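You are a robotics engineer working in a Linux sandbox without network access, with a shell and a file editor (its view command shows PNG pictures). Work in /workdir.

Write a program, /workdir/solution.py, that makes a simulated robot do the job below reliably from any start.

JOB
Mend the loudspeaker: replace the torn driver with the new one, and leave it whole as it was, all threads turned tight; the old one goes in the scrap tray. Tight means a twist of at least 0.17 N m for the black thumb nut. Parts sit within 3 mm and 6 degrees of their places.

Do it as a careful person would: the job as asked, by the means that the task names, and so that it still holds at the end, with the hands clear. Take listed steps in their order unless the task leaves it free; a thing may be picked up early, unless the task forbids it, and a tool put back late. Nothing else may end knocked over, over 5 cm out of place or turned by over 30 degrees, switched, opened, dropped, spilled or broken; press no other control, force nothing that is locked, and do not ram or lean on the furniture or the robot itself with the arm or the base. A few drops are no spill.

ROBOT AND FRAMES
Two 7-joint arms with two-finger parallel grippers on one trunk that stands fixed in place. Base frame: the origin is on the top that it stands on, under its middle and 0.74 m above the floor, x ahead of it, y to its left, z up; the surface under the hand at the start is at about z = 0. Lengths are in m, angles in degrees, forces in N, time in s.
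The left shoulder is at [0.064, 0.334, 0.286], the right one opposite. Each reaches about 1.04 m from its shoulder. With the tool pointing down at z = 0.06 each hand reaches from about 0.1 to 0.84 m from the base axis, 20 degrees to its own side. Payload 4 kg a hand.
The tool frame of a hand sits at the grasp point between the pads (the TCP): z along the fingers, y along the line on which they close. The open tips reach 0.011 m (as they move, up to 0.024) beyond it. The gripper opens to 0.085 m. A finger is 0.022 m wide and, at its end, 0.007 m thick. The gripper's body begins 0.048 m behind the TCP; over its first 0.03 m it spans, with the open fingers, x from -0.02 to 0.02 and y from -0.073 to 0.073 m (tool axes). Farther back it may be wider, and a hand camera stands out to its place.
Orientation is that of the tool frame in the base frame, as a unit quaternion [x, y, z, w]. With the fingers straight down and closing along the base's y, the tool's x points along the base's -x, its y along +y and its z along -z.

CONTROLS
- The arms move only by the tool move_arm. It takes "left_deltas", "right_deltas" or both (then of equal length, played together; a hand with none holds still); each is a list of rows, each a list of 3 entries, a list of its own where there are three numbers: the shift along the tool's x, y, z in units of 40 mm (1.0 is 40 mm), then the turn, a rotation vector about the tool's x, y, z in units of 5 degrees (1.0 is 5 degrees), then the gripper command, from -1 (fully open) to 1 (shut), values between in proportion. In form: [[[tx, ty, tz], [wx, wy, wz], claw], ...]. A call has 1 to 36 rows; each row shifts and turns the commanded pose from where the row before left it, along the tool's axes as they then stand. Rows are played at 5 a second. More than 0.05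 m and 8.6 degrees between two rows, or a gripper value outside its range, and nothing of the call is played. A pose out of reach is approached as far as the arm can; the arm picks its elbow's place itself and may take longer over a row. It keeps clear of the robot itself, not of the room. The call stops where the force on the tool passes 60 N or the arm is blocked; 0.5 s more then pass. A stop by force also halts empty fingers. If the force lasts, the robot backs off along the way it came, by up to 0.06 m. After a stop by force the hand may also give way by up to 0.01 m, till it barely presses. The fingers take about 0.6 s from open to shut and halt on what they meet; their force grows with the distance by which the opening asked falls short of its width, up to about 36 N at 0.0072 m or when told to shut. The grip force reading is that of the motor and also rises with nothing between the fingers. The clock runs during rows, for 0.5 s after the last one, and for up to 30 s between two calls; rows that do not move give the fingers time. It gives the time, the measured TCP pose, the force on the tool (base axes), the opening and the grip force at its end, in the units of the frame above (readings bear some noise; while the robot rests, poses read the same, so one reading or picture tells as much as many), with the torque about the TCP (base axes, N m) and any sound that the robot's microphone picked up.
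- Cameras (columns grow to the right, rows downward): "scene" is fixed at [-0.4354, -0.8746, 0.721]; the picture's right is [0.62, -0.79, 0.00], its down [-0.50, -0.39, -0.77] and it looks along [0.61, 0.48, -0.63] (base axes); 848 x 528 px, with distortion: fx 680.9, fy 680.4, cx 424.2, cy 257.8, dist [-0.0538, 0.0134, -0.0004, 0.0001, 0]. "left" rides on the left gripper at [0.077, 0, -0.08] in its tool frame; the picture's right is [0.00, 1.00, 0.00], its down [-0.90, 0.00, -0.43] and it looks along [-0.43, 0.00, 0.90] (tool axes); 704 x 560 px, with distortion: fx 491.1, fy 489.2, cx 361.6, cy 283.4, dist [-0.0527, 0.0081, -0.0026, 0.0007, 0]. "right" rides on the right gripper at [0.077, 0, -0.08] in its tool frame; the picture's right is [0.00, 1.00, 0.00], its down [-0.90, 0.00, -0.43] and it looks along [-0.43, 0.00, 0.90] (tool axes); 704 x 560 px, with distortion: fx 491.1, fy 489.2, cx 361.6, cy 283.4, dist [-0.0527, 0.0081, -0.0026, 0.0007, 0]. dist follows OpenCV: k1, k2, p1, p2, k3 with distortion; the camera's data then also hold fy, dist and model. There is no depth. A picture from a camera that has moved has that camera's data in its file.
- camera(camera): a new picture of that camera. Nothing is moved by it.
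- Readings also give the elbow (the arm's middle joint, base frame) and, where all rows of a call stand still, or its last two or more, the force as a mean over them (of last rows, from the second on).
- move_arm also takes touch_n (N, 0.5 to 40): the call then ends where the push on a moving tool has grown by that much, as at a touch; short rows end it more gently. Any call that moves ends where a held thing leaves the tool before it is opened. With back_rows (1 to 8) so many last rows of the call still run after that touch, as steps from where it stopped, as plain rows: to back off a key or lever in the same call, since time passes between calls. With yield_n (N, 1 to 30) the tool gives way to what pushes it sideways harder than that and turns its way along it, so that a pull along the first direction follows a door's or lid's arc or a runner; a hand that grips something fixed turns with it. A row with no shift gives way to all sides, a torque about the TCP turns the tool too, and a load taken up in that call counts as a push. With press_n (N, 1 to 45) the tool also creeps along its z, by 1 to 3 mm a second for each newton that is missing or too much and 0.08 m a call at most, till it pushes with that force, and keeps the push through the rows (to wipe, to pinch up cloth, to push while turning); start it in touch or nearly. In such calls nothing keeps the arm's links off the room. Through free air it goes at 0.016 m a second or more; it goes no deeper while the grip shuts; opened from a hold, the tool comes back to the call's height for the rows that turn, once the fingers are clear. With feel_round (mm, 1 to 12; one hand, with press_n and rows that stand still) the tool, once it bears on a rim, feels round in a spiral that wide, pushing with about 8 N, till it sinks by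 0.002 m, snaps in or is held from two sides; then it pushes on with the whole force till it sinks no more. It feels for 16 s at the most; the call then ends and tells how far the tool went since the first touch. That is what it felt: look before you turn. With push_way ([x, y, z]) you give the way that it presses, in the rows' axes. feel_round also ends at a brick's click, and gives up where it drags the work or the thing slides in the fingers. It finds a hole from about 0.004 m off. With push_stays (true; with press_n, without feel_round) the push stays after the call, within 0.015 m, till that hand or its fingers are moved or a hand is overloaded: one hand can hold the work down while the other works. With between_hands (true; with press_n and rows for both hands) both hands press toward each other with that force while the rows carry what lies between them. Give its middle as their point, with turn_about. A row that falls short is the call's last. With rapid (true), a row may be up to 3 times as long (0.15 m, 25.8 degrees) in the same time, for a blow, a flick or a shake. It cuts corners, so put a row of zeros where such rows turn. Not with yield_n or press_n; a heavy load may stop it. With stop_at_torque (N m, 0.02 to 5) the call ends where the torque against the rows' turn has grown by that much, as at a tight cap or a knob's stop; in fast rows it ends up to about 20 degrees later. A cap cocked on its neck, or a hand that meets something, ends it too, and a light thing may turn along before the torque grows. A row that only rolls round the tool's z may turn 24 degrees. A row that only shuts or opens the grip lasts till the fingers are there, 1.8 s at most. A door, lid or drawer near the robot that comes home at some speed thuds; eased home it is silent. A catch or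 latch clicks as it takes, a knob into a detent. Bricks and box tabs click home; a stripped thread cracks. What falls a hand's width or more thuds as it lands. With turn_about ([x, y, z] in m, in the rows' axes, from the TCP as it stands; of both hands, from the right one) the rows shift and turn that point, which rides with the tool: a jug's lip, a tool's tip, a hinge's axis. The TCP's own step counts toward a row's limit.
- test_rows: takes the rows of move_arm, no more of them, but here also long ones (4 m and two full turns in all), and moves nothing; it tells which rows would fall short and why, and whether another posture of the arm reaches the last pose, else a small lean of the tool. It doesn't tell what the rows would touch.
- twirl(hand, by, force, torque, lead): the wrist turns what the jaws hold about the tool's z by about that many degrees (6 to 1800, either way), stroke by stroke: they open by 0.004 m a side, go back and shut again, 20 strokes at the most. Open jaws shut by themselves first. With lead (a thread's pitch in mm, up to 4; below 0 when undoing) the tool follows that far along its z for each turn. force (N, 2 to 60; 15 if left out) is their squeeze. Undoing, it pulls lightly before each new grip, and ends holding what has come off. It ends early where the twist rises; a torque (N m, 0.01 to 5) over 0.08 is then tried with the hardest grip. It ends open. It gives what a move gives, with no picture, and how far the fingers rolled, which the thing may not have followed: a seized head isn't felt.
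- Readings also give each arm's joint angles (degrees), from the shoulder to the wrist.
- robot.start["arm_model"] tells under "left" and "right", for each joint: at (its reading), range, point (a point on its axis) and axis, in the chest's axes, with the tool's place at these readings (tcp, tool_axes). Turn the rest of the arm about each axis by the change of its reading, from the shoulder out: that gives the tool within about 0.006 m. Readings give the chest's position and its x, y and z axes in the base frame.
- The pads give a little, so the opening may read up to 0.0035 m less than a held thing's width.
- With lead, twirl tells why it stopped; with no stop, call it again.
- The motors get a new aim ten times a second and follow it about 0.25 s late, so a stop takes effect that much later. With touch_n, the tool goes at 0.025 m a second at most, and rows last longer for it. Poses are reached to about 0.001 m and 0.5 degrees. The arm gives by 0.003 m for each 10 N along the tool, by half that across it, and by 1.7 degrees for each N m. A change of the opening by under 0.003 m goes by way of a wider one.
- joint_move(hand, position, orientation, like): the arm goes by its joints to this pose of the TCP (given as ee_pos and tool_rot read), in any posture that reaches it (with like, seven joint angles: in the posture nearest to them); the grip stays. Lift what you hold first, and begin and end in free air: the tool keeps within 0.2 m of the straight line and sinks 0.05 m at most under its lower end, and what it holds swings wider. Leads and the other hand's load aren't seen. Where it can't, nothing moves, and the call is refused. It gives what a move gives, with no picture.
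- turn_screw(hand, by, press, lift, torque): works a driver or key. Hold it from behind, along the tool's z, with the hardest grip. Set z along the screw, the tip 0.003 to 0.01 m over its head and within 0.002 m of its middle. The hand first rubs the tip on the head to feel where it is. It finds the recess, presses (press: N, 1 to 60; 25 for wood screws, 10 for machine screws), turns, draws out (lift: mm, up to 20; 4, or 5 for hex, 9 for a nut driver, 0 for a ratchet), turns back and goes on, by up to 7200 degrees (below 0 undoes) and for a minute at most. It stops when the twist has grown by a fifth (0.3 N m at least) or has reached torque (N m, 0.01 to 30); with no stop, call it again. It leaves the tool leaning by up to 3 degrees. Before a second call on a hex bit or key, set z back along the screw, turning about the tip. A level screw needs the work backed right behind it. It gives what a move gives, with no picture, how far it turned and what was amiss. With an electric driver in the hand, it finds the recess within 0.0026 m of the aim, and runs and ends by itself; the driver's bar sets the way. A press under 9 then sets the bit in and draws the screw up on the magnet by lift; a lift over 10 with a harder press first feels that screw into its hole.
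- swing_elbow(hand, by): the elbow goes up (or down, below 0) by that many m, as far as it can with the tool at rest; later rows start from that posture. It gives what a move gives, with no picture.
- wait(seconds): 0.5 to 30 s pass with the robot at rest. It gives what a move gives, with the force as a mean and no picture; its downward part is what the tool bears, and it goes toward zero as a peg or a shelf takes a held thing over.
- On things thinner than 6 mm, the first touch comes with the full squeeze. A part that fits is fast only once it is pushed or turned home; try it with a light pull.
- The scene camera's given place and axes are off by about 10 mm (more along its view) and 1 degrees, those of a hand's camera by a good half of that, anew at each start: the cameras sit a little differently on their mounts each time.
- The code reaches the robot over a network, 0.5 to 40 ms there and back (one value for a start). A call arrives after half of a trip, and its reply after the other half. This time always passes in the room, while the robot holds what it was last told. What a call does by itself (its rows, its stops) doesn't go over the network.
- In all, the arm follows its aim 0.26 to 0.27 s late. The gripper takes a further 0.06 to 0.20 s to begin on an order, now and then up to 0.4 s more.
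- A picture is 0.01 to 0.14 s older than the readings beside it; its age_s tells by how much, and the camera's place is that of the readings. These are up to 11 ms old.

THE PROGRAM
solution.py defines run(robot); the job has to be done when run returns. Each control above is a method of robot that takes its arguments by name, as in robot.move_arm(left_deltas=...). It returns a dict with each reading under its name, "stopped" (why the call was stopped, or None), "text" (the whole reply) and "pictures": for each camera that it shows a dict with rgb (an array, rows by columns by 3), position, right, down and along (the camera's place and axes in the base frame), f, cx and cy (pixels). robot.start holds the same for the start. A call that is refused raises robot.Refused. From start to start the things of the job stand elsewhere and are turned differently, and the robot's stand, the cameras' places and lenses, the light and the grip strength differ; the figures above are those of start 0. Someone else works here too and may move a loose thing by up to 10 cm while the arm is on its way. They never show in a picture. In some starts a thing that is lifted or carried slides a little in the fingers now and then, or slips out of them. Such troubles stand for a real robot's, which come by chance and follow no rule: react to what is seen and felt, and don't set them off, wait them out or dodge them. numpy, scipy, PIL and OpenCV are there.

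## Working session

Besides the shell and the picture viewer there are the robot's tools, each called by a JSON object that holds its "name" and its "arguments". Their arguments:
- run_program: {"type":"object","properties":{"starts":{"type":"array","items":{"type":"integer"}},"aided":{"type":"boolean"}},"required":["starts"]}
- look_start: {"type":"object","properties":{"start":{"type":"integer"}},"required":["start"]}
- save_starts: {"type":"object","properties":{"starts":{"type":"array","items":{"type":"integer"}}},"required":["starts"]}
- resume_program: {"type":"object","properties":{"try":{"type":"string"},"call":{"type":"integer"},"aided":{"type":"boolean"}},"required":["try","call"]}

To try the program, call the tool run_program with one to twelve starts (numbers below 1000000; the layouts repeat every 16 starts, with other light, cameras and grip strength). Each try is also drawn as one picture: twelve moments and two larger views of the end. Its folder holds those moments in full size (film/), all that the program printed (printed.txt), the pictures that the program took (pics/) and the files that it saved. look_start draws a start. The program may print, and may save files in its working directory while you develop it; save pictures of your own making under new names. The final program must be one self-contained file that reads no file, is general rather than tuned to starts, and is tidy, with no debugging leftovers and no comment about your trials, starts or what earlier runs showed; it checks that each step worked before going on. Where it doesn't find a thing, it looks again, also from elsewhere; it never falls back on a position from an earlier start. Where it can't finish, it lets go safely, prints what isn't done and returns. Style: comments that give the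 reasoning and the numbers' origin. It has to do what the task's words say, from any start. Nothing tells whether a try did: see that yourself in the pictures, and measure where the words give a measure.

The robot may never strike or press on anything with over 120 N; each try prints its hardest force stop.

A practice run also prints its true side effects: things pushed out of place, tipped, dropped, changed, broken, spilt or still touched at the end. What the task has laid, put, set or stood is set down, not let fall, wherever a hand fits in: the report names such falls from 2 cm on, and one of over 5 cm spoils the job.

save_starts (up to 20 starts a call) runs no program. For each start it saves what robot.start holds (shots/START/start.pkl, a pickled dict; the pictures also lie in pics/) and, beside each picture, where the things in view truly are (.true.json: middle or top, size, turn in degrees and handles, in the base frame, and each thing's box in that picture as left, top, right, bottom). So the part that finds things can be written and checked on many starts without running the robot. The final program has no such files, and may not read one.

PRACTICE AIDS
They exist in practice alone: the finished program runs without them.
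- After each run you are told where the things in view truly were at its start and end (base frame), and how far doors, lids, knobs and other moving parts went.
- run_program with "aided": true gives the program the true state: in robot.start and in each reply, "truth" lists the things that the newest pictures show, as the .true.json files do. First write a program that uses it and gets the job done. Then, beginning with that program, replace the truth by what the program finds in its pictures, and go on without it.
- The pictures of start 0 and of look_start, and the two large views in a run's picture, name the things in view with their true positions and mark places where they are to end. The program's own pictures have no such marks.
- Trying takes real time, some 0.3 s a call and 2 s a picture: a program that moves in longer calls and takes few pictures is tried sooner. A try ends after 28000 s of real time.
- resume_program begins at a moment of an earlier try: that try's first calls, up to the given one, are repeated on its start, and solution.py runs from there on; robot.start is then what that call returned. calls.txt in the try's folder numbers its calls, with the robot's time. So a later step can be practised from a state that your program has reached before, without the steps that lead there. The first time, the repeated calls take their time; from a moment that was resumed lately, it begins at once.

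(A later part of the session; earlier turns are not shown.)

```bash
cd /workdir && cat dev/src/e_pilot.py dev/src/f_scout.py
```

```text
# ---------------------------------------------------------------- getting about

def persist(action):
    """Plan and try an action until the robot agrees that its poses are in reach."""
    for _ in range(25):
        try:
            return action()
        except Replan:
            pass
    raise NoWay("no arm gets there")


class Pilot:
    """Takes the hands from place to place, clear of the things and of each other."""

    def __init__(self, robot):
        self.robot = robot
        self.arms = [Arm(robot, side) for side in COLUMNS]
        self.busy = None    # the arm that moved last
        self.bench = Bench([arm.place[:2] for arm in self.arms]
                           + [np.array(robot.start["pictures"]["scene"]["position"][:2])])

    def other(self, arm):
        return self.arms[arm is self.arms[0]]

    def cost(self, arm, poses, opening, **options):
        """What speaks against each pose: the arm's strain, the hand or the elbow being near
        things, and the arm being near the pole or the other arm's shoulder."""
        cost = arm.strain(poses)
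        able = np.isfinite(cost)
        links = arm.links(poses[able])
        apart = length(links[:, 2, :2] - self.other(arm).column)
        cost[able] += (self.bench.hazard(poses[able], opening, **options)
                       + 3 * self.bench.suspicion(links[:, 1:2]) + (np.maximum(0.25 - apart, 0) / 0.1) ** 2
                       + (np.maximum(0.17 - from_pole(arm.bones(poses[able])).min(1), 0) / 0.06) ** 2)
        return cost

    def crowding(self, arm, poses, others):
        """The cost of an arm's nearness, at each pose, to the other arm at any of its poses."""
        own, theirs = arm.bones(np.array(poses)), self.other(arm).bones(np.array(others))
        gaps = np.min([cKDTree(theirs[:, k]).query(own)[0] - radius for k, radius in enumerate(BALLS)], 0) - BALLS
        return np.where(gaps.min(1) > 0.012, ((np.maximum(0.15 - gaps, 0) / 0.05) ** 2).mean(1), np.inf)

    def route(self, arm, start, goal, others=()):
        """The way up, round the arm's column and down again, no higher than it has to be, and
        clear of the other arm if that has to stay in some poses."""
        def polar(pose):
            outward = arm.outward(pose)
            return np.r_[length(pose[:2] - arm.column), outward, pose[2], pose[3] - outward, pose[4]]

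        apart = length(goal[:3] - start[:3])
        share = np.linspace(0, 1, int(max(apart / 0.025, length(goal[3:] - start[3:]) / 6)) + 2)[:, None]
        # The hand turns in the middle of the way, since there may be little room at its ends.
        late = np.clip(1.5 * share - 0.25, 0, 1)
        radius, angle, z, roll, tilt = (polar(start) + np.c_[share, share, share, late, late]
                                        * (polar(goal) - polar(start))).T
        swell = np.minimum(1.3 * np.sin(np.pi * share[:, 0]), 1)
        load = arm.hold.points() if arm.hold else None
        venture = 1.5 * self.bench.beyond([start, goal]).max()
        best, least = None, np.inf
        # At 0.2 the hand and its load pass over cabinet and nuts.
        for height in (0, 0.2, 0.26, HIGH)[int(apart > 0.03):]:
            for bulge in (0, 0.06, -0.06, 0.12, -0.12, 0.2, -0.2):
                detour, out = 4 * height + 5 * abs(bulge), radius + bulge * swell
                if detour >= least or out.min() < min(radius.min(), 0.15):
                    continue
                way = arm.within_reach(np.c_[arm.column + out[:, None] * heading(angle),
                                             np.maximum(z, height), roll + angle, tilt])
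                hazard = self.bench.hazard(way, arm.width, load=load, venture=venture)
                if others:
                    hazard += self.crowding(arm, way, others)
                if np.isinf(hazard[0]):    # it has to get away from where it is
                    hazard[:np.isfinite(hazard).argmax()] = 5
                cost = hazard + 0.3 * np.minimum(arm.strain(way), 20)
                if detour + (cost.max() + cost.mean()) / 2 < least:
                    best, least = [*way, way[-1], goal], detour + (cost.max() + cost.mean()) / 2
        if best is None:
            arm.refuse([goal], "no way is clear")
        return [best[0], *best]    # the doubled poses keep the arm from cutting the corners

    def drive(self, arm, way, onward=()):
        """Go along a way, if it and the poses that are to follow are in reach."""
        legs = [leg for leg in (way, list(onward)) if leg]
        rows = [(leg[k], leg[-1]) for leg in legs
                for k in np.unique(np.linspace(0, len(leg) - 1, 36 // len(legs)).astype(int))]
        short = arm.first_short([pose for pose, _ in rows])
        if short is not None:
            arm.refuse(rows[short], "the robot would fall short")
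        arm.trust = 1.0    # a small error in the aim's axes adds up over a long way
        beyond = self.bench.beyond(way)
        sure = np.r_[beyond > beyond[0] + 0.005, True].argmax()    # the rest is gone by touch
        try:
            arm.move(*way[:sure])
            # Loads and scatter make up 4 N at the most.
            if length(arm.force) > 10 or (way[sure:] and arm.play(arm.steps(way[sure:], 0.002), touch_n=4)):
                raise Trouble(f"the {arm.side} hand touches something")
        except Dropped:
            raise
        except Trouble:
            arm.blocked.append(way[-1])
            arm.resync()
            gone = length(np.array(way)[:, :3] - arm.place).argmin()
            arm.move(*way[gone::-1][:6])
            raise
        arm.raise_elbow()

    def make_room(self, arm, poses):
        """Take the other arm aside if these poses come near it; False if it finds no place."""
        idle = self.other(arm)
        angle, radius, z = block(np.arange(-120, 121, 10), (0.24, 0.31, 0.38, 0.46, 0.55), (HIGH, 0.42)).T
        stands = np.r_[[idle.pose], np.c_[idle.column + radius[:, None] * heading(angle), z, angle, 0 * z]]
        crowding = self.crowding(idle, stands, poses)
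        if crowding[0] < 0.2:
            return True
        cost = 2 * crowding + 0.5 * self.cost(idle, stands, idle.width, venture=0.12) + 0.3 * idle.effort(stands)
        cost[0] = min(cost[0], 2 * crowding[0] + 3) - 0.5
        for index in np.argsort(cost)[:25]:
            if cost[index] < cost[0]:
                with suppress(Replan):
                    self.drive(idle, self.route(idle, idle.pose, stands[index], [arm.pose]))
                    return True
        return np.isfinite(cost[0])

    def travel(self, arm, goal, onward=()):
        """Go to goal, with the other arm out of the way of that and of the poses to follow."""
        # Working close to its column, an arm may end up with two joints half a turn round,
        # near their ends. From there much is out of its reach.
        if abs(arm.joints[2]) > 100 and length(goal[:3] - arm.pose[:3]) > 0.08:
            with suppress(Replan, self.robot.Refused):
                self.go(arm, arm.upright())
                arm.untwist()
        self.go(arm, goal, onward)

    def go(self, arm, goal, onward=()):
        def drive_to(pose, then=()):
            self.drive(arm, self.route(arm, arm.pose, pose, [self.other(arm).pose]), then)

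        def has_room():
            return self.make_room(arm, [*self.route(arm, arm.pose, goal)[3:], *onward])
        if not has_room():
            with suppress(Replan):    # this arm may itself be what bars the other's way
                drive_to(arm.upright())
            if not has_room():
                arm.refuse([goal], "the other arm is in the way")
        drive_to(goal, onward)
        self.busy = arm

    def rise(self, arm, z):
        """Go straight up to height z, or as far as the arm reaches."""
        if arm.pose[2] < z:
            arm.move(arm.within_reach(raised(arm.pose, z - arm.pose[2])[None])[0], step=0.02)


# ---------------------------------------------------------------- finding things

def camera_poses(target, yaws, tilts, distances, sides=0):
    """Tool poses that show target at some distances, and some focal lengths to the side. It is
    held a little above the picture's middle, clear of the fingers."""
    yaw, tilt, distance, side = np.stack(np.meshgrid(yaws, tilts, distances, sides), -1).reshape(-1, 4).T
    sight = np.c_[side, np.full(len(side), -0.06), np.ones(len(side))] * distance[:, None]
    return poses_with(CAMERA + sight @ CAMERA_AXES.T, target, yaw, tilt), np.c_[distance, side]


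class Scout(Pilot):
    """Finds the things of the job in the cameras' pictures, and finds them again."""

    def hide_arms(self, picture, pieces):
        """The links' shapes are rough, so what has a colour within them is not hidden."""
        picture.hidden |= picture.cover(pieces) & ~(picture.wood | picture.red | picture.yellow)

    def look(self, arm):
        picture = Picture(self.robot.camera(camera=arm.side)["pictures"][arm.side], arm.mount)
        arm.read_camera(picture.data)
        self.hide_arms(picture, arm.covers()[:1] + self.other(arm).covers())
        picture.hidden |= picture.cover([piece @ arm.axes.T + arm.place for piece in hand_pieces(arm.width)[:4]])
        return picture

    def hints(self, thing):
        """Where the scene camera, which is good to a few cm, sees something like it."""
        picture = Picture(self.robot.camera(camera="scene")["pictures"]["scene"])
        self.hide_arms(picture, [piece for arm in self.arms for piece in arm.covers()])
        tone = table_tone([picture], PROBES)
        if tone is None:
            return []
        table, middle = picture.table(tone), np.array([0.15, 0])
        if thing is self.bench.new:
            return yellow_cones(picture, table, middle, 0.85)[:3]
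        outline, colour, period = (BOX, picture.wood, 90) if thing is BOX else (TRAY, picture.red, 180)
        return [pose[:2] for _, pose in find_boxes(picture, outline, colour, table, middle, 0.85, period)[:3]]

    def view(self, target, distances, low=False):
        """Take a hand's camera to where it sees target well; returns the arm and its picture."""
        poses, sights = camera_poses(target, np.arange(-180, 180, 15), (-15, 0, 12, 25, 35), distances)
        against = (5 * self.bench.screens(placed(CAMERA[None], poses)[:, 0], target)
                   - poses[:, 4] / 25 + 15 * sights[:, 0])
        # No look is worth going where the hand might touch something.
        clear = self.bench.suspicion(placed(np.concatenate(hand_pieces(FULL_OPENING)), poses)) == 0
        against[(poses[:, 2] < HIGH) & ~(clear & low)] = np.inf
        holding = [arm for arm in self.arms if arm.hold]

        def go():
            options = []
            for arm in holding or self.arms:
                own = arm.unwound(poses)
                # A change of arms takes time; the first to work is the one that is nearer.
                change = 4 * (arm is not self.busy) if self.busy else 20 * length(target[:2] - arm.column)
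                rolled = ((own[:, 3] - arm.outward(own)) / 150) ** 2    # which makes the elbow drift
                cost = self.cost(arm, own, arm.width) + arm.effort(own) + against + change + rolled
                options.append((cost.min(), arm, own[cost.argmin()]))
            cost, arm, pose = min(options, key=lambda option: option[0])
            if np.isinf(cost):
                raise NoWay("no camera gets there")
            self.travel(arm, pose)
            return arm, self.look(arm)
        return persist(go)

    def roam(self, spots):
        """Pictures from high above some spots, each with its bare table, which goes on the map."""
        for spot in spots:
            target = np.r_[spot[:2], 0]
            if from_stands(target) < 0.02:
                continue
            try:
                arm, picture = self.view(target, (0.44, 0.48, 0.54))
            except NoWay:
                continue
            if arm.tone is None:
                probes = [circle(radius, 0, spot[:2]) for radius in (0.1, 0.14, 0.18)]
                arm.tone = table_tone([picture], np.concatenate([PROBES, *probes]))
            if arm.tone is not None:
                table = picture.table(arm.tone)
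                self.bench.carve(picture, table)
                yield picture, table

    def search(self, thing, last):
        """Pictures of ever more places where a thing may be: where it was, where the scene
        camera hints at it, and all round the cabinet (or the robot, if that isn't known)."""
        def spots():
            if last is not None:
                yield last
            hints = self.hints(thing) if thing in (BOX, TRAY, self.bench.new) else []
            yield from hints
            for spot in hints[:1] if last is None else [last]:
                yield from circle(0.12, 0, spot[:2], 4)
            if self.bench.cabinet is None:
                for arm in self.arms:
                    yield from arm.column + 0.22 * heading(arm.outward(arm.pose) + np.array([0, 55, -55, -110, 110]))
            else:
                for radius, count in ((0.2, 6), (0.38, 10)):
                    yield from circle(radius, 0, self.bench.cabinet[:2], count)
        return self.roam(spots())

    def see_cabinet(self, picture):
        pose, shares = fit(picture, [BOX], standing(0), self.bench.cabinet, (0.01, 0.01, 5))
        if shares[0] > 0.55:
            self.bench.set_cabinet(pose)
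        return shares[0] > 0.55

    def see_tray(self, picture):
        pose, shares = fit(picture, [TRAY], standing(0), self.bench.tray, (0.01, 0.01, 5))
        if shares[0] > 0.55:
            self.bench.tray = pose
        return shares[0] > 0.55

    def see_part(self, picture, part):
        foot, yaw, share = fit_part(picture, part.kind, part.foot, part.yaw)
        if share > FITS:
            part.foot, part.yaw = foot, yaw
        return share > FITS

    def see_hold(self, arm, picture):
        """Measure how the part sits in the fingers, and keep it out of the rest of the picture."""
        hold = arm.hold
        if not arm.grips(hold.kind):
            raise Dropped(f"{hold.part.name} is not in the fingers")
        hold.sure = fit_hold(picture, hold, arm.axes, arm.place)
        axes, foot = arm.axes @ hold.axes(), arm.place + arm.axes @ hold.foot
        picture.hidden |= picture.cover([piece @ axes.T + foot for piece in hold.kind.body])

    def find_cabinet(self):
        bench = self.bench
        for picture, table in self.search(BOX, bench.cabinet):
            for _, guess in find_boxes(picture, BOX, picture.wood, table, picture.place, 0.5, 90):
                # The camera may still be 1 cm off its given place, so the height is left open.
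                pose, shares = fit(picture, [BOX], standing(0), np.r_[guess, 0], (0.01, 0.01, 8, 0.008))
                # The box looks the same from four sides; only one has no wood where the studs are.
                feet = np.concatenate([circle(0.001, CABINET_TOP + 0.002, stud, 6) for stud in STUDS])
                wood = [picture.sample(picture.wood, feet @ spin(pose[2] + turn).T + pose[[0, 1, 3]], 0.5).mean()
                        for turn in (0, 90, 180, 270)]
                if shares[0] > 0.55 and abs(pose[3]) < 0.025 and np.diff(np.sort(wood))[0] > 0.2:
                    bench.set_cabinet(pose[:3] + (0, 0, 90 * np.argmin(wood)))
                    bench.refresh()
                    return
        raise Trouble("the cabinet is not to be seen")

    def spot_tray(self, picture, table):
        for _, guess in find_boxes(picture, TRAY, picture.red, table, picture.place, 0.5, 180):
            pose, shares = fit(picture, [TRAY], standing(0), np.r_[guess, 0], (0.01, 0.01, 8, 0.008))
            if shares[0] > 0.55 and abs(pose[3]) < 0.025:
                self.bench.tray = pose[:3]
                return True
        return False

    def find_tray(self):
        if not any(self.spot_tray(*seen) for seen in self.search(TRAY, self.bench.tray)):
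            raise Trouble("the scrap tray is not to be seen")
        self.bench.refresh()

    def likely(self, picture, table, part, near, reach):
        """Spots where something of the part's size stands out from the ground, nearest first."""
        bench, kind = self.bench, part.kind.rests[0]
        if not part.handled:
            return sorted(yellow_cones(picture, table, near, reach), key=lambda spot: length(spot[:2] - near[:2]))

        def allowed(z, points):
            free = (bench.ground(points) == z) & (from_stands(points) > 0.005)
            for other in bench.parts:
                if other.foot is not None and (not other.mounted or other.kind is NUT):
                    free &= length(points[:, :2] - other.foot[:2]) > 0.8 * other.kind.radius
            return free

        spots = []
        for z, ground in ((0, table), (CABINET_TOP, picture.wood), (TRAY_FLOOR, picture.red)):
            spots += [np.r_[spot, z] for spot in seeds(
                picture, picture.red if kind is RING else ~ground, z + 0.6 * kind.height, 1.3 * kind.width,
                near, reach, 0.25, partial(allowed, z), alone=z != CABINET_TOP)]
        return sorted(spots, key=lambda spot: length(spot[:2] - near[:2]) + spot[2])

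    def examine(self, part, spot):
        """Look closely at a spot; True if the part is there."""
        arm, picture = self.view(spot + UP * 0.02, (0.2, 0.24, 0.28, 0.36, 0.44, 0.5), low=True)
        kind, socket = part.kind.rests[0], self.bench.in_cabinet(part.socket)
        if part.handled and length(spot[:2] - socket[:2]) < 0.03:
            foot, yaw, share = fit_part(picture, kind, socket, self.bench.cabinet[2])
            if share > 0.8 and length(foot - socket) < 0.002:
                part.foot, part.yaw, part.kind, part.mounted = foot, yaw, kind, True
                return True
        table = picture.smooth if arm.tone is None else picture.table(arm.tone)
        for guess in [*self.likely(picture, table, part, spot, 0.025)[:1], spot]:
            foot, yaw, share, rest = (fit_fallen(picture, kind, guess) if part.handled
                                      else (*fit_part(picture, kind, guess), kind))
            if share > 0.75:    # more than FITS, as it is the best of many
                part.foot, part.yaw, part.kind = foot, yaw, rest
                return True
        return False

    def find_part(self, part, near):
        """Find a part that isn't where it was thought to be."""
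        part.lose(near)
        tried = []
        for picture, table in self.search(part, near):
            self.bench.refresh()
            for spot in self.likely(picture, table, part, picture.place if near is None else near, 0.35)[:4]:
                if all(length(spot - other) > 0.02 for other in tried):
                    tried.append(spot)
                    with suppress(NoWay):
                        if self.examine(part, spot):
                            return self.bench.refresh()
        raise Trouble(f"{part.name} is not to be seen")

    def calibrate(self, arm):
        """Find the camera's true seat, which is some 6 mm and 0.6 degrees from the given one:
        look at the grille's holes from very different places, and make the views agree."""
        grille = self.bench.grille
        poses, sights = camera_poses(grille.foot + UP * GRILLE.height, np.arange(-180, 180, 15),
                                     (-12, 0, 15, 30), (0.14, 0.22), (-0.25, 0, 0.25))
        poses = arm.unwound(poses)
        cost = self.cost(arm, poses, arm.width)
        good = cost < cost.min() + 3
        poses, traits = poses[good], np.c_[poses[:, 3:] / (70, 30), sights / (0.06, 0.5)][good]
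        chosen = [cost[good].argmin()] if good.any() else []
        while 0 < len(chosen) < 8:
            chosen.append(length(traits[:, None] - traits[chosen]).min(1).argmax())
        views = []
        for pose in sorted(poses[chosen], key=lambda pose: pose[3] * np.sign(poses[:, 3].mean() - arm.pose[3])):
            try:
                self.travel(arm, pose)
            except Replan:
                continue
            picture = self.look(arm)
            match = match_dots(picture, spin(grille.yaw), grille.foot, 0.035)
            if match is not None:
                views.append((picture, *match[2:]))
        if len(views) < 5:
            raise Trouble(f"the {arm.side} camera has too few views of the grille")
        leeway = np.r_[np.full(3, 0.006), np.full(3, 0.01), 0.02, 0.02, 10]
        guess = np.r_[np.zeros(6), grille.foot[:2], grille.yaw]

        def errors(scaled):
            values, misses = guess + scaled * leeway, [scaled]
            axes, foot = standing(grille.foot[2])(values[6:])
            for picture, points, pixels in views:
                picture.remount(values[:6])
                misses.append((picture.pixel(points @ axes.T + foot) - pixels).ravel())
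            return np.concatenate(misses)

        best = least_squares(errors, np.zeros(9), loss="soft_l1", f_scale=0.5)
        if best.fun.std() > 1:    # px; a third of that is usual
            raise Trouble("the grille moved while it was looked at")
        arm.mount = (best.x * leeway)[:6]

    def survey(self):
        """Find cabinet, tray and new driver, and the bare table between them."""
        bench = self.bench
        self.find_cabinet()
        if not self.busy.mount.any():
            self.calibrate(self.busy)
        driver = []
        for picture, table in self.roam([bench.cabinet, *circle(0.2, 0, bench.cabinet[:2], 6)]):
            self.see_cabinet(picture)
            if bench.tray is None:
                self.spot_tray(picture, table)
            driver += self.likely(picture, table, bench.new, bench.cabinet, 0.5)
            bench.refresh()
        if bench.tray is None:
            self.find_tray()
        self.find_part(bench.new, driver[0] if driver else None)
```

```bash
cd /workdir && cat dev/src/g_job.py
```

```text
# ---------------------------------------------------------------- the job

ON_TABLE, IN_TRAY, IN_PLACE = "on the table", "in the scrap tray", "in its place"
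YAWS = np.arange(0, 360, 5)
TILTS = (0, 6, -6, 12, -12, 18, -18, 24, -24, 30, -30, 36, -36)
STEEP = (42, -42, 48, -48, 54, 60, 66)    # for fallen parts; tilted back more, the camera would touch
# The wrist's torque is read to about 0.01 N m, and free turning takes up to 0.02 of it.
ASKED, TIGHT = 0.17, 0.22
SHORTEST = 30    # stroke that is worth making


class Job(Scout):

    # ---- planning

    def grips_at(self, arm, hold, feet, yaws):
        """The hand's poses with a part's foot at feet, and what speaks against each."""
        poses = arm.unwound(hold.poses(feet, yaws))
        cost = self.cost(arm, raised(poses, hold.sunk), hold.kind.width + SPARE, but=hold.part)
        return poses, cost + 0.3 * arm.strain(hold.hover(poses, np.atleast_2d(feet)[0]))

    def goals(self, part, where):
        """Places for a part's foot, and what speaks against each."""
        if where is ON_TABLE:
            return self.bench.spots(part.kind.rests[0])
        foot = np.r_[self.bench.tray[:2], TRAY_FLOOR] if where is IN_TRAY else self.bench.in_cabinet(part.socket)
        return foot[None], np.zeros(1)

    def best_placing(self, arm, hold, goals, yaws):
        """The cost, the pose and the foot of the best way to set a part down."""
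        if not len(goals[0]):
            return np.inf, None, None
        feet, yaw = np.repeat(goals[0], len(yaws), 0), np.tile(yaws, len(goals[0]))
        poses, cost = self.grips_at(arm, hold, feet, yaw)
        cost += np.repeat(goals[1], len(yaws))
        return cost.min(), poses[cost.argmin()], feet[cost.argmin()]

    def plan_pick(self, part, where, choices):
        """The best arm and grip to take a part somewhere, of choices (arm, tilt). Returns the
        arm, the hold, the pose that takes it, and the pose and the foot that set it down."""
        if part.kind.lean:
            return self.plan_righting(part, where)
        goals, best, least = self.goals(part, where), None, np.inf
        for arm, tilt in choices:
            hold = Hold.planned(part, tilt)
            takes, cost = self.grips_at(arm, hold, part.foot, YAWS)
            cost += 1.5 * (arm is not self.busy) + 0.3 * arm.effort(takes)
            if cost.min() >= least:
                continue
            if part.kind is GRILLE and where is IN_PLACE:    # it goes back the way round it was
                puts, more = self.grips_at(arm, hold, goals[0][0], YAWS + self.bench.cabinet[2] - part.yaw)
                cost += more
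                put, foot = puts[cost.argmin()], goals[0][0]
            else:
                more, put, foot = self.best_placing(arm, hold, goals, YAWS[::4] if where is ON_TABLE else YAWS)
                cost += more
            if cost.min() < least:
                best, least = (arm, hold, takes[cost.argmin()], put, foot), cost.min()
        if best is None:
            raise NoWay(f"no grip brings {part.name} {where}")
        return best

    def plan_righting(self, part, where):
        """The same for a fallen part, which is gripped across its axis and swung upright. If
        there is no room for the tilt that this takes, it is first moved as it lies."""
        kind, goals, options = part.kind, self.goals(part, ON_TABLE), []
        for arm, tilt, turn in product(self.arms, TILTS + STEEP, (0, 180)):
            hold = Hold.planned(part, tilt, turn)
            takes, cost = self.grips_at(arm, hold, part.foot, [part.yaw - turn] if kind.lean % 180 else YAWS)
            # The finger ends must get down to the waist, and the camera must see the part.
            if np.isfinite(cost.min()) and kind.floor + FINGER_HALF * abs(heading(tilt)[1]) < kind.waist:
                for after, price in ((hold.righted(), 0), (hold, 25)):
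                    if min(STEEP) <= after.tilt <= max(STEEP) and (after is not hold or abs(tilt) < 20):
                        more, put, foot = self.best_placing(arm, after, [goal[:12] for goal in goals], YAWS[::4])
                        options.append((cost.min() + more + price + 1.5 * (arm is not self.busy),
                                        arm, hold, takes[cost.argmin()], put, foot))
        cost, *best = min(options, key=lambda option: option[0], default=[np.inf])
        if np.isinf(cost) or where is not ON_TABLE:
            raise NoWay(f"{part.name} has fallen over")
        return best

    def plan_turning(self, nut, choices):
        """The arm, the hold, the yaws and the easiest of them, for strokes that are long and
        easy. In strokes of over 192 degrees the arm swings its elbow far out to help the wrist."""
        seat, best, least = self.bench.in_cabinet(nut.socket), None, np.inf
        for arm, tilt in choices:
            hold = Hold.planned(nut, tilt)
            yaws = bearing(seat[:2] - arm.column) + np.arange(-20, 21) * ROW_TURN
            cost = self.grips_at(arm, hold, seat, yaws)[1] + abs(tilt) / 4 + 0.5 * (arm is not self.busy)
            if not nut.mounted and not arm.hold:
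                cost += self.grips_at(arm, hold, nut.foot, YAWS[::2])[1].min()
            for rows in range(6, 25):
                worst = np.lib.stride_tricks.sliding_window_view(cost, rows + 1).max(1) + 80 / rows
                if worst.min() < least:
                    span = slice(worst.argmin(), worst.argmin() + rows + 1)
                    best, least = (arm, hold, yaws[span], yaws[span][cost[span].argmin()]), worst.min()
        if best is None:
            raise NoWay(f"no hand can turn {nut.name}")
        return best

    def stroke_ends(self, arm, hold, yaws):
        """The least and the greatest of some yaws that the robot says a hand at a nut gets to."""
        foot, ends = hold.part.foot, []
        self.make_room(arm, list(hold.poses(foot, yaws)))
        for side in (yaws[yaws < arm.pose[3] - 1][::-1], yaws[yaws > arm.pose[3] + 1]):
            side = np.r_[arm.pose[3], side]
            for poses in (hold.poses(foot, side), hold.hover(hold.poses(foot, side), foot)):
                crowded = np.flatnonzero(np.isinf(self.crowding(arm, poses, [self.other(arm).pose])))
                for short in (arm.first_short(poses), *crowded[:1]):
                    if short is not None:
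                        side = side[:max(short - 1, 1)]
            ends.append(side[-1])
        return ends

    def turning_choices(self):
        return [(arm, tilt) for tilt in (0, 5, -5, 10, -10) for arm in self.arms]

    def ready(self, arm):
        """An arm's camera is measured before the arm first works. Then the plan is made anew."""
        if not arm.mount.any():
            self.calibrate(arm)
            raise Replan("the arm has been elsewhere meanwhile")

    # ---- taking and setting down

    def close_in(self, arm, hold, yaw):
        """From above a part, look at it and bring the open fingers round it."""
        part, kind = hold.part, hold.kind
        arm.grip(kind.width + SPARE)
        picture = self.look(arm)
        if part.mounted and not self.see_cabinet(picture):
            self.find_cabinet()
            raise Replan("the cabinet was moved")
        # A nut on its stud is best placed by the cabinet, whose long edges fit to 0.1 mm. So
        # is any other part that sits in it too crooked to be recognised.
        if not (part.mounted and kind is NUT) and not self.see_part(picture, part) and not part.mounted:
            self.find_part(part, part.foot)
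            raise Replan(f"{part.name} was moved")
        pose = arm.unwound(hold.poses(part.foot, part.yaw - hold.turn if kind.lean % 180 else yaw))[0]
        arm.move(raised(pose, arm.pose[2] - pose[2]))
        arm.move(raised(pose, kind.height - hold.lowest() + 0.005), step=0.02)
        part.handled = True
        if arm.creep(pose[2]):
            arm.blocked.append(pose)
            raise Trouble(f"the fingers met something beside {part.name}")

    def shut(self, arm, part):
        arm.grip(0)
        if not arm.grips(part.kind):
            part.lose(part.foot)
            raise Trouble(f"the fingers shut to {arm.width:.3f} on {part.name}")

    def draw_out(self, arm, kind, z):
        """Lift a gripped part to where the hand is at height z; False if it holds fast, and then
        the hand is back where it was. The cabinet tips at a pull of 4 N on a stud, and lifts at
        8 N in its middle, where a driver's 1.5 N come on top."""
        pose, force = arm.pose, 2.5 if kind is NUT else 5.5
        stuck = arm.creep(min(pose[2] + 0.004, z), 0.0006, force) or arm.creep(z, 0.0012, force + 0.5)
        if stuck:
            arm.move(pose, step=0.002)
        return not stuck

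    def take_up(self, arm, hold):
        """Lift the gripped part; False if it holds fast."""
        part, kind, pose = hold.part, hold.kind, arm.pose
        foot = (part.foot - arm.place) @ arm.axes * (1, 0, 1)    # the fingers centre it
        arm.hold = Hold(part, kind, foot, hold.tilt, part.yaw - arm.measured()[3] if kind is GRILLE else hold.turn)
        if part.mounted and not self.draw_out(arm, kind, pose[2] + kind.entry - kind.seat + 0.004):
            arm.hold = None
            return False
        above = hold.hover(pose, part.foot)
        part.lose(part.foot)
        self.bench.refresh()
        arm.move(above, step=0.01)
        self.see_hold(arm, self.look(arm))
        return True

    def locate(self, part):
        """Find a part if it was lost, and stand it up if it has fallen over."""
        for _ in range(6):
            if part.foot is None and not self.holder(part):
                self.find_part(part, part.last)
            if not part.kind.lean:
                return
            self.put(self.holder(part) or self.pick(part, ON_TABLE, []), ON_TABLE)
        raise Trouble(f"{part.name} does not stand up")

    def pick(self, part, where, choices):
        def go():
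            arm, hold, take, put, foot = self.plan_pick(part, where, choices)
            self.ready(arm)
            above = hold.hover(take, part.foot)
            self.travel(arm, above, [take, *self.route(arm, above, hold.hover(put, foot)), put])
            self.close_in(arm, hold, take[3])
            return arm, hold, put[4] != take[4]
        arm, hold, swung = persist(go)
        self.shut(arm, part)
        if not self.take_up(arm, hold):
            raise Trouble(f"{part.name} is stuck")
        if swung:
            arm.hold = arm.hold.righted()
            part.kind = arm.hold.kind
        return arm

    def aim(self, arm, where, foot, yaw):
        """Look at the held part and at its goal; returns the foot and the yaw for it now."""
        bench, hold, picture = self.bench, arm.hold, self.look(arm)
        self.see_hold(arm, picture)
        if where is ON_TABLE:
            patch = np.concatenate([circle(share * hold.kind.radius, 0, foot[:2]) for share in (0.4, 0.8, 1.2)])
            odd = picture.red | picture.wood | picture.yellow | (picture.darkness(151) > 0.45)
            if hold.sure and picture.sample(odd, patch).mean() > 0.1:
                bench.shunned.append(foot)
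                raise Replan("something is on that spot")
            return foot, yaw
        # Sunk by 2 mm, a ring could not reach its seat for the fingers, nor a nut be turned.
        if not hold.sure or (where is IN_PLACE and hold.sunk > 0.0015):
            raise NoWay(f"{hold.part.name} has slid in the fingers")
        if not (self.see_tray if where is IN_TRAY else self.see_cabinet)(picture):
            (self.find_tray if where is IN_TRAY else self.find_cabinet)()
            raise Replan("the goal was moved")
        if hold.kind is GRILLE:
            yaw = bench.cabinet[2] - hold.turn
        return self.goals(hold.part, where)[0][0], yaw

    def seat(self, arm, foot, yaw):
        """Lower the held part into its place in the cabinet; returns where its foot is."""
        hold, kind = arm.hold, arm.hold.kind
        depth = kind.entry - kind.seat
        for count in range(6):
            arm.move(raised(arm.unwound(hold.poses(foot, yaw))[0], depth + 0.005), step=0.015)
            foot, yaw = self.aim(arm, IN_PLACE, foot, yaw)
            pose = arm.unwound(hold.poses(foot, yaw))[0]
            arm.move(raised(pose, depth + 0.003))
            # A part that catches stays too high by half of depth or more, or by 7 mm.
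            enough = pose[2] + min(depth / 3, 0.003)
            if not arm.creep(pose[2] - 0.006):
                raise Trouble(f"nothing bears {hold.part.name} in its place")
            # The arm lands within 1 mm, which is often too much for a nut but seldom for the rest.
            if arm.place[2] > enough and (kind is NUT or count > 1):
                arm.feel_round()
            if arm.place[2] < enough or not self.draw_out(arm, kind, pose[2] + depth + 0.004):
                return foot
        raise Trouble(f"{hold.part.name} will not go in")

    def lower(self, arm, where, yaws=YAWS):
        """Carry the held part to its goal and lower it till it rests there; returns its foot."""
        hold = arm.hold

        def go():
            tried = YAWS[::4] if where is ON_TABLE else yaws
            if hold.kind is GRILLE and where is IN_PLACE:
                tried = [self.bench.cabinet[2] - hold.turn]
            cost, pose, foot = self.best_placing(arm, hold, self.goals(hold.part, where), tried)
            if np.isinf(cost):
                raise NoWay(f"{hold.part.name} cannot be set down {where} in this grip")
            self.travel(arm, hold.hover(pose, foot), [pose])
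            foot, yaw = self.aim(arm, where, foot, pose[3])
            if where is IN_PLACE:
                return self.seat(arm, foot, yaw)
            pose = arm.unwound(hold.poses(foot, yaw))[0]
            doubt = 0.003 + hold.sunk if hold.sure else 0.015
            arm.move(raised(pose, doubt + 0.005), step=0.015)
            if arm.creep(pose[2] - doubt - 0.003) and arm.place[2] < pose[2] + doubt:
                return foot
            self.bench.shunned.append(foot)
            arm.move(hold.hover(pose, foot), step=0.01)
            raise Replan("the part does not rest where it should")
        return persist(go)

    def let_go(self, arm, foot, mounted):
        part, turn = arm.hold.part, arm.hold.turn
        part.foot, part.yaw, part.mounted = foot, arm.measured()[3] + turn, mounted
        arm.hold = None
        self.bench.refresh()

    def put(self, arm, where):
        """Set the held part down, let go, and see that it is there."""
        hold, part = arm.hold, arm.hold.part
        foot = self.lower(arm, where)
        self.let_go(arm, foot, where is IN_PLACE)
        arm.grip(part.kind.width + SPARE)
        arm.move(hold.hover(arm.pose, foot), step=0.01)
        picture = self.look(arm)
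        if part.mounted and self.see_cabinet(picture):
            foot = part.foot
        seen = part.kind in part.kind.rests and self.see_part(picture, part)
        if not seen and not part.mounted:
            self.find_part(part, foot)
        if where is not ON_TABLE and not (seen and length(part.foot - foot) < (0.002 if part.mounted else 0.01)):
            raise Trouble(f"{part.name} is not seen {where}")

    def holder(self, part):
        return next((arm for arm in self.arms if arm.hold and arm.hold.part is part), None)

    def bring(self, part, where):
        """Take a part somewhere, by way of the table if no one grip will do for both ends."""
        choices = [(arm, tilt) for tilt in TILTS for arm in self.arms]
        for _ in range(4):
            self.locate(part)
            if where is ON_TABLE and part.foot is not None and part.foot[2] == 0:
                return
            try:
                self.put(self.holder(part) or self.pick(part, where, choices), where)
                if where is not ON_TABLE:
                    return
            except NoWay:
                if part.foot is not None:
                    self.bench.shunned.append(part.foot)
                self.put(self.holder(part) or self.pick(part, ON_TABLE, choices), ON_TABLE)
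        raise NoWay(f"no grip brings {part.name} {where}")

    # ---- the nuts

    def sweep(self, arm, hold, yaw):
        """The poses that take the hand round a nut to some yaw."""
        count = int(abs(yaw - arm.pose[3]) / (ROW_TURN + 0.1)) + 1
        return hold.poses(hold.part.foot, np.linspace(arm.pose[3], yaw, count + 1)[1:])

    def stroke(self, arm, hold, yaw, **options):
        """Turn a gripped nut till the hand has some yaw; True if a torque ended the stroke."""
        nut, before = hold.part, arm.measured()[3]
        poses = self.sweep(arm, hold, yaw)
        poses[:, 2] = arm.pose[2] + PITCH * (poses[:, 3] - arm.pose[3]) / 360
        stopped = arm.play([arm.pose, *poses], **options)
        nut.undone += arm.measured()[3] - before
        if abs(arm.torque) < 0.06:    # the cabinet creeps a little; follow it, but never drag it
            nut.foot[:2] += 0.3 * (arm.place - arm.pose[:3])[:2]
        return stopped

    def regrip(self, arm, hold, yaw):
        """Let go of a nut, turn the hand to some yaw, and grip the nut again."""
        arm.grip(NUT.width + 0.008)
        arm.move(*self.sweep(arm, hold, yaw))
        self.shut(arm, hold.part)

    def grip_nut(self, nut):
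        """Grip a nut on its stud; returns the arm, the hold and the yaws at a stroke's ends."""
        def go():
            arm, hold, yaws, easiest = self.plan_turning(nut, self.turning_choices())
            self.ready(arm)
            pose = hold.poses(nut.foot, easiest)[0]
            self.travel(arm, hold.hover(pose, nut.foot), [pose])
            low, high = self.stroke_ends(arm, hold, yaws)
            if high - low < SHORTEST:
                arm.refuse([pose], "the hand cannot turn there")
            self.close_in(arm, hold, easiest)
            return arm, hold, low, high
        arm, *rest = persist(go)
        self.shut(arm, nut)
        return arm, *rest

    def spin_off(self, arm, hold, low, high):
        """Seen from above, a nut comes off as the yaw grows. Past its thread it only spins."""
        nut = hold.part
        while nut.undone < (NUT_TURNS + 4) * 360:
            self.stroke(arm, hold, high)
            if nut.undone > NUT_TURNS * 360 + 120 and self.take_up(arm, hold):
                return
            self.regrip(arm, hold, low)
        nut.undone = NUT_TURNS * 360
        raise Trouble(f"{nut.name} does not come off")

    def unscrew(self, nut):
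        self.locate(nut)
        if nut.mounted:
            self.spin_off(*self.grip_nut(nut))
        self.bring(nut, ON_TABLE)

    def spin_on(self, arm, hold, low, high):
        """Turn a gripped nut till it is tight; False if it never gets so, or does far too soon.

        Long strokes take it to 60 degrees before its seat. There its torque grows by 0.006 N m
        a degree, so from then on the steps are as short as the torque that is missing asks.
        Weak fingers slip over the knurl before TIGHT. The readings then fall between the
        torque's peaks, so the longer that goes on, the less they need to be over ASKED."""
        nut, twist, most, past = hold.part, 0.0, 0.0, 0.0
        while most < np.interp(past, (40, 60, 200), (TIGHT, ASKED + 0.025, ASKED + 0.01)):
            if nut.undone < -2 * 360:
                return False
            if arm.pose[3] - low < 4:
                self.regrip(arm, hold, high)
            by, before = np.clip((TIGHT + 0.03 - twist) / 0.01, 4, 24), nut.undone
            if nut.undone - 60 > by and twist < 0.1:
                stopped = self.stroke(arm, hold, max(arm.pose[3] - nut.undone + 60, low), stop_at_torque=0.25)
            else:
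                stopped = self.stroke(arm, hold, max(arm.pose[3] - by, low))
            past += (before - nut.undone) * (most > 0.12)
            twist = 0.1 if stopped else arm.twist()
            most = max(most, twist)
        return nut.undone + past < 360

    def set_on(self, nut):
        """Put a nut on its stud and keep hold of it; returns the same as grip_nut."""
        arm = self.holder(nut)
        if not arm:
            if nut.foot[2] > 0:
                self.bring(nut, ON_TABLE)
            arm, hold, *_ = self.plan_turning(nut, self.turning_choices())
            self.pick(nut, IN_PLACE, [(arm, hold.tilt)])
        try:
            _, hold, yaws, _ = self.plan_turning(nut, [(arm, arm.hold.tilt)])
            foot = self.lower(arm, IN_PLACE, yaws[len(yaws) // 3:])
        except NoWay:
            self.put(arm, ON_TABLE)
            raise
        held = arm.hold
        self.let_go(arm, foot, True)
        nut.undone = NUT_TURNS * 360
        low, high = self.stroke_ends(arm, hold, yaws)
        # The first stroke is made before the fingers let go, so that the thread has the nut.
        self.stroke(arm, held, low, stop_at_torque=0.25)
        if high - low < SHORTEST:
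            raise Trouble(f"the hand cannot turn {nut.name} in this grip")
        self.regrip(arm, hold, high)
        return arm, hold, low, high

    def screw_on(self, nut):
        self.locate(nut)
        arm, hold, low, high = self.grip_nut(nut) if nut.mounted else self.set_on(nut)
        if not self.spin_on(arm, hold, low, high):
            turned, nut.undone = NUT_TURNS * 360 - nut.undone, max(nut.undone, 0)
            self.regrip(arm, hold, low)
            self.spin_off(arm, hold, low, high)
            raise Trouble(f"{nut.name} was not tight on its seat after {turned:.0f} degrees")
        arm.grip(NUT.width + SPARE)
        self.rise(arm, arm.pose[2] + 0.035)

    # ---- all in order

    def recover(self, height=0.2):
        """Open the fingers that carry nothing, so that they lift nothing, and draw back."""
        for arm in self.arms:
            if arm.hold and (arm.hold.part.mounted or not arm.grips(arm.hold.kind)):
                arm.hold.part.last, arm.hold = arm.place, None
            if not arm.hold and arm.opening == 0:
                arm.grip(min(arm.width + SPARE, FULL_OPENING))
            self.rise(arm, height)

    def steps(self):
        bench = self.bench
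        return [("find the things", self.survey),
                *((f"take off {nut.name}", partial(self.unscrew, nut)) for nut in bench.nuts),
                *((f"put {part.name} {where}", partial(self.bring, part, where)) for part, where in (
                    (bench.grille, ON_TABLE), (bench.ring, ON_TABLE), (bench.torn, IN_TRAY),
                    (bench.new, IN_PLACE), (bench.ring, IN_PLACE), (bench.grille, IN_PLACE))),
                *((f"screw on {nut.name}", partial(self.screw_on, nut)) for nut in bench.nuts)]

    def mend(self):
        steps = self.steps()
        for number, (name, step) in enumerate(steps):
            if not self.attempt(name, step):
                print("Not done:", "; ".join(name for name, _ in steps[number:]))
                break
        else:
            print("The loudspeaker is mended.")
        self.attempt("take the hands away", self.stand_back)

    def attempt(self, name, step):
        for count in range(6):
            for arm in self.arms:
                arm.refused.clear()
            try:
                if count:
                    self.recover()
                step()
                return True
            except (Trouble, self.robot.Refused) as trouble:
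                print(f"Trying to {name}: {trouble}")
        return False

    def stand_back(self):
        self.recover()
        for arm in self.arms:
            if arm.hold:
                self.put(arm, ON_TABLE)
        self.recover(0.26)


def run(robot):
    Job(robot).mend()
```

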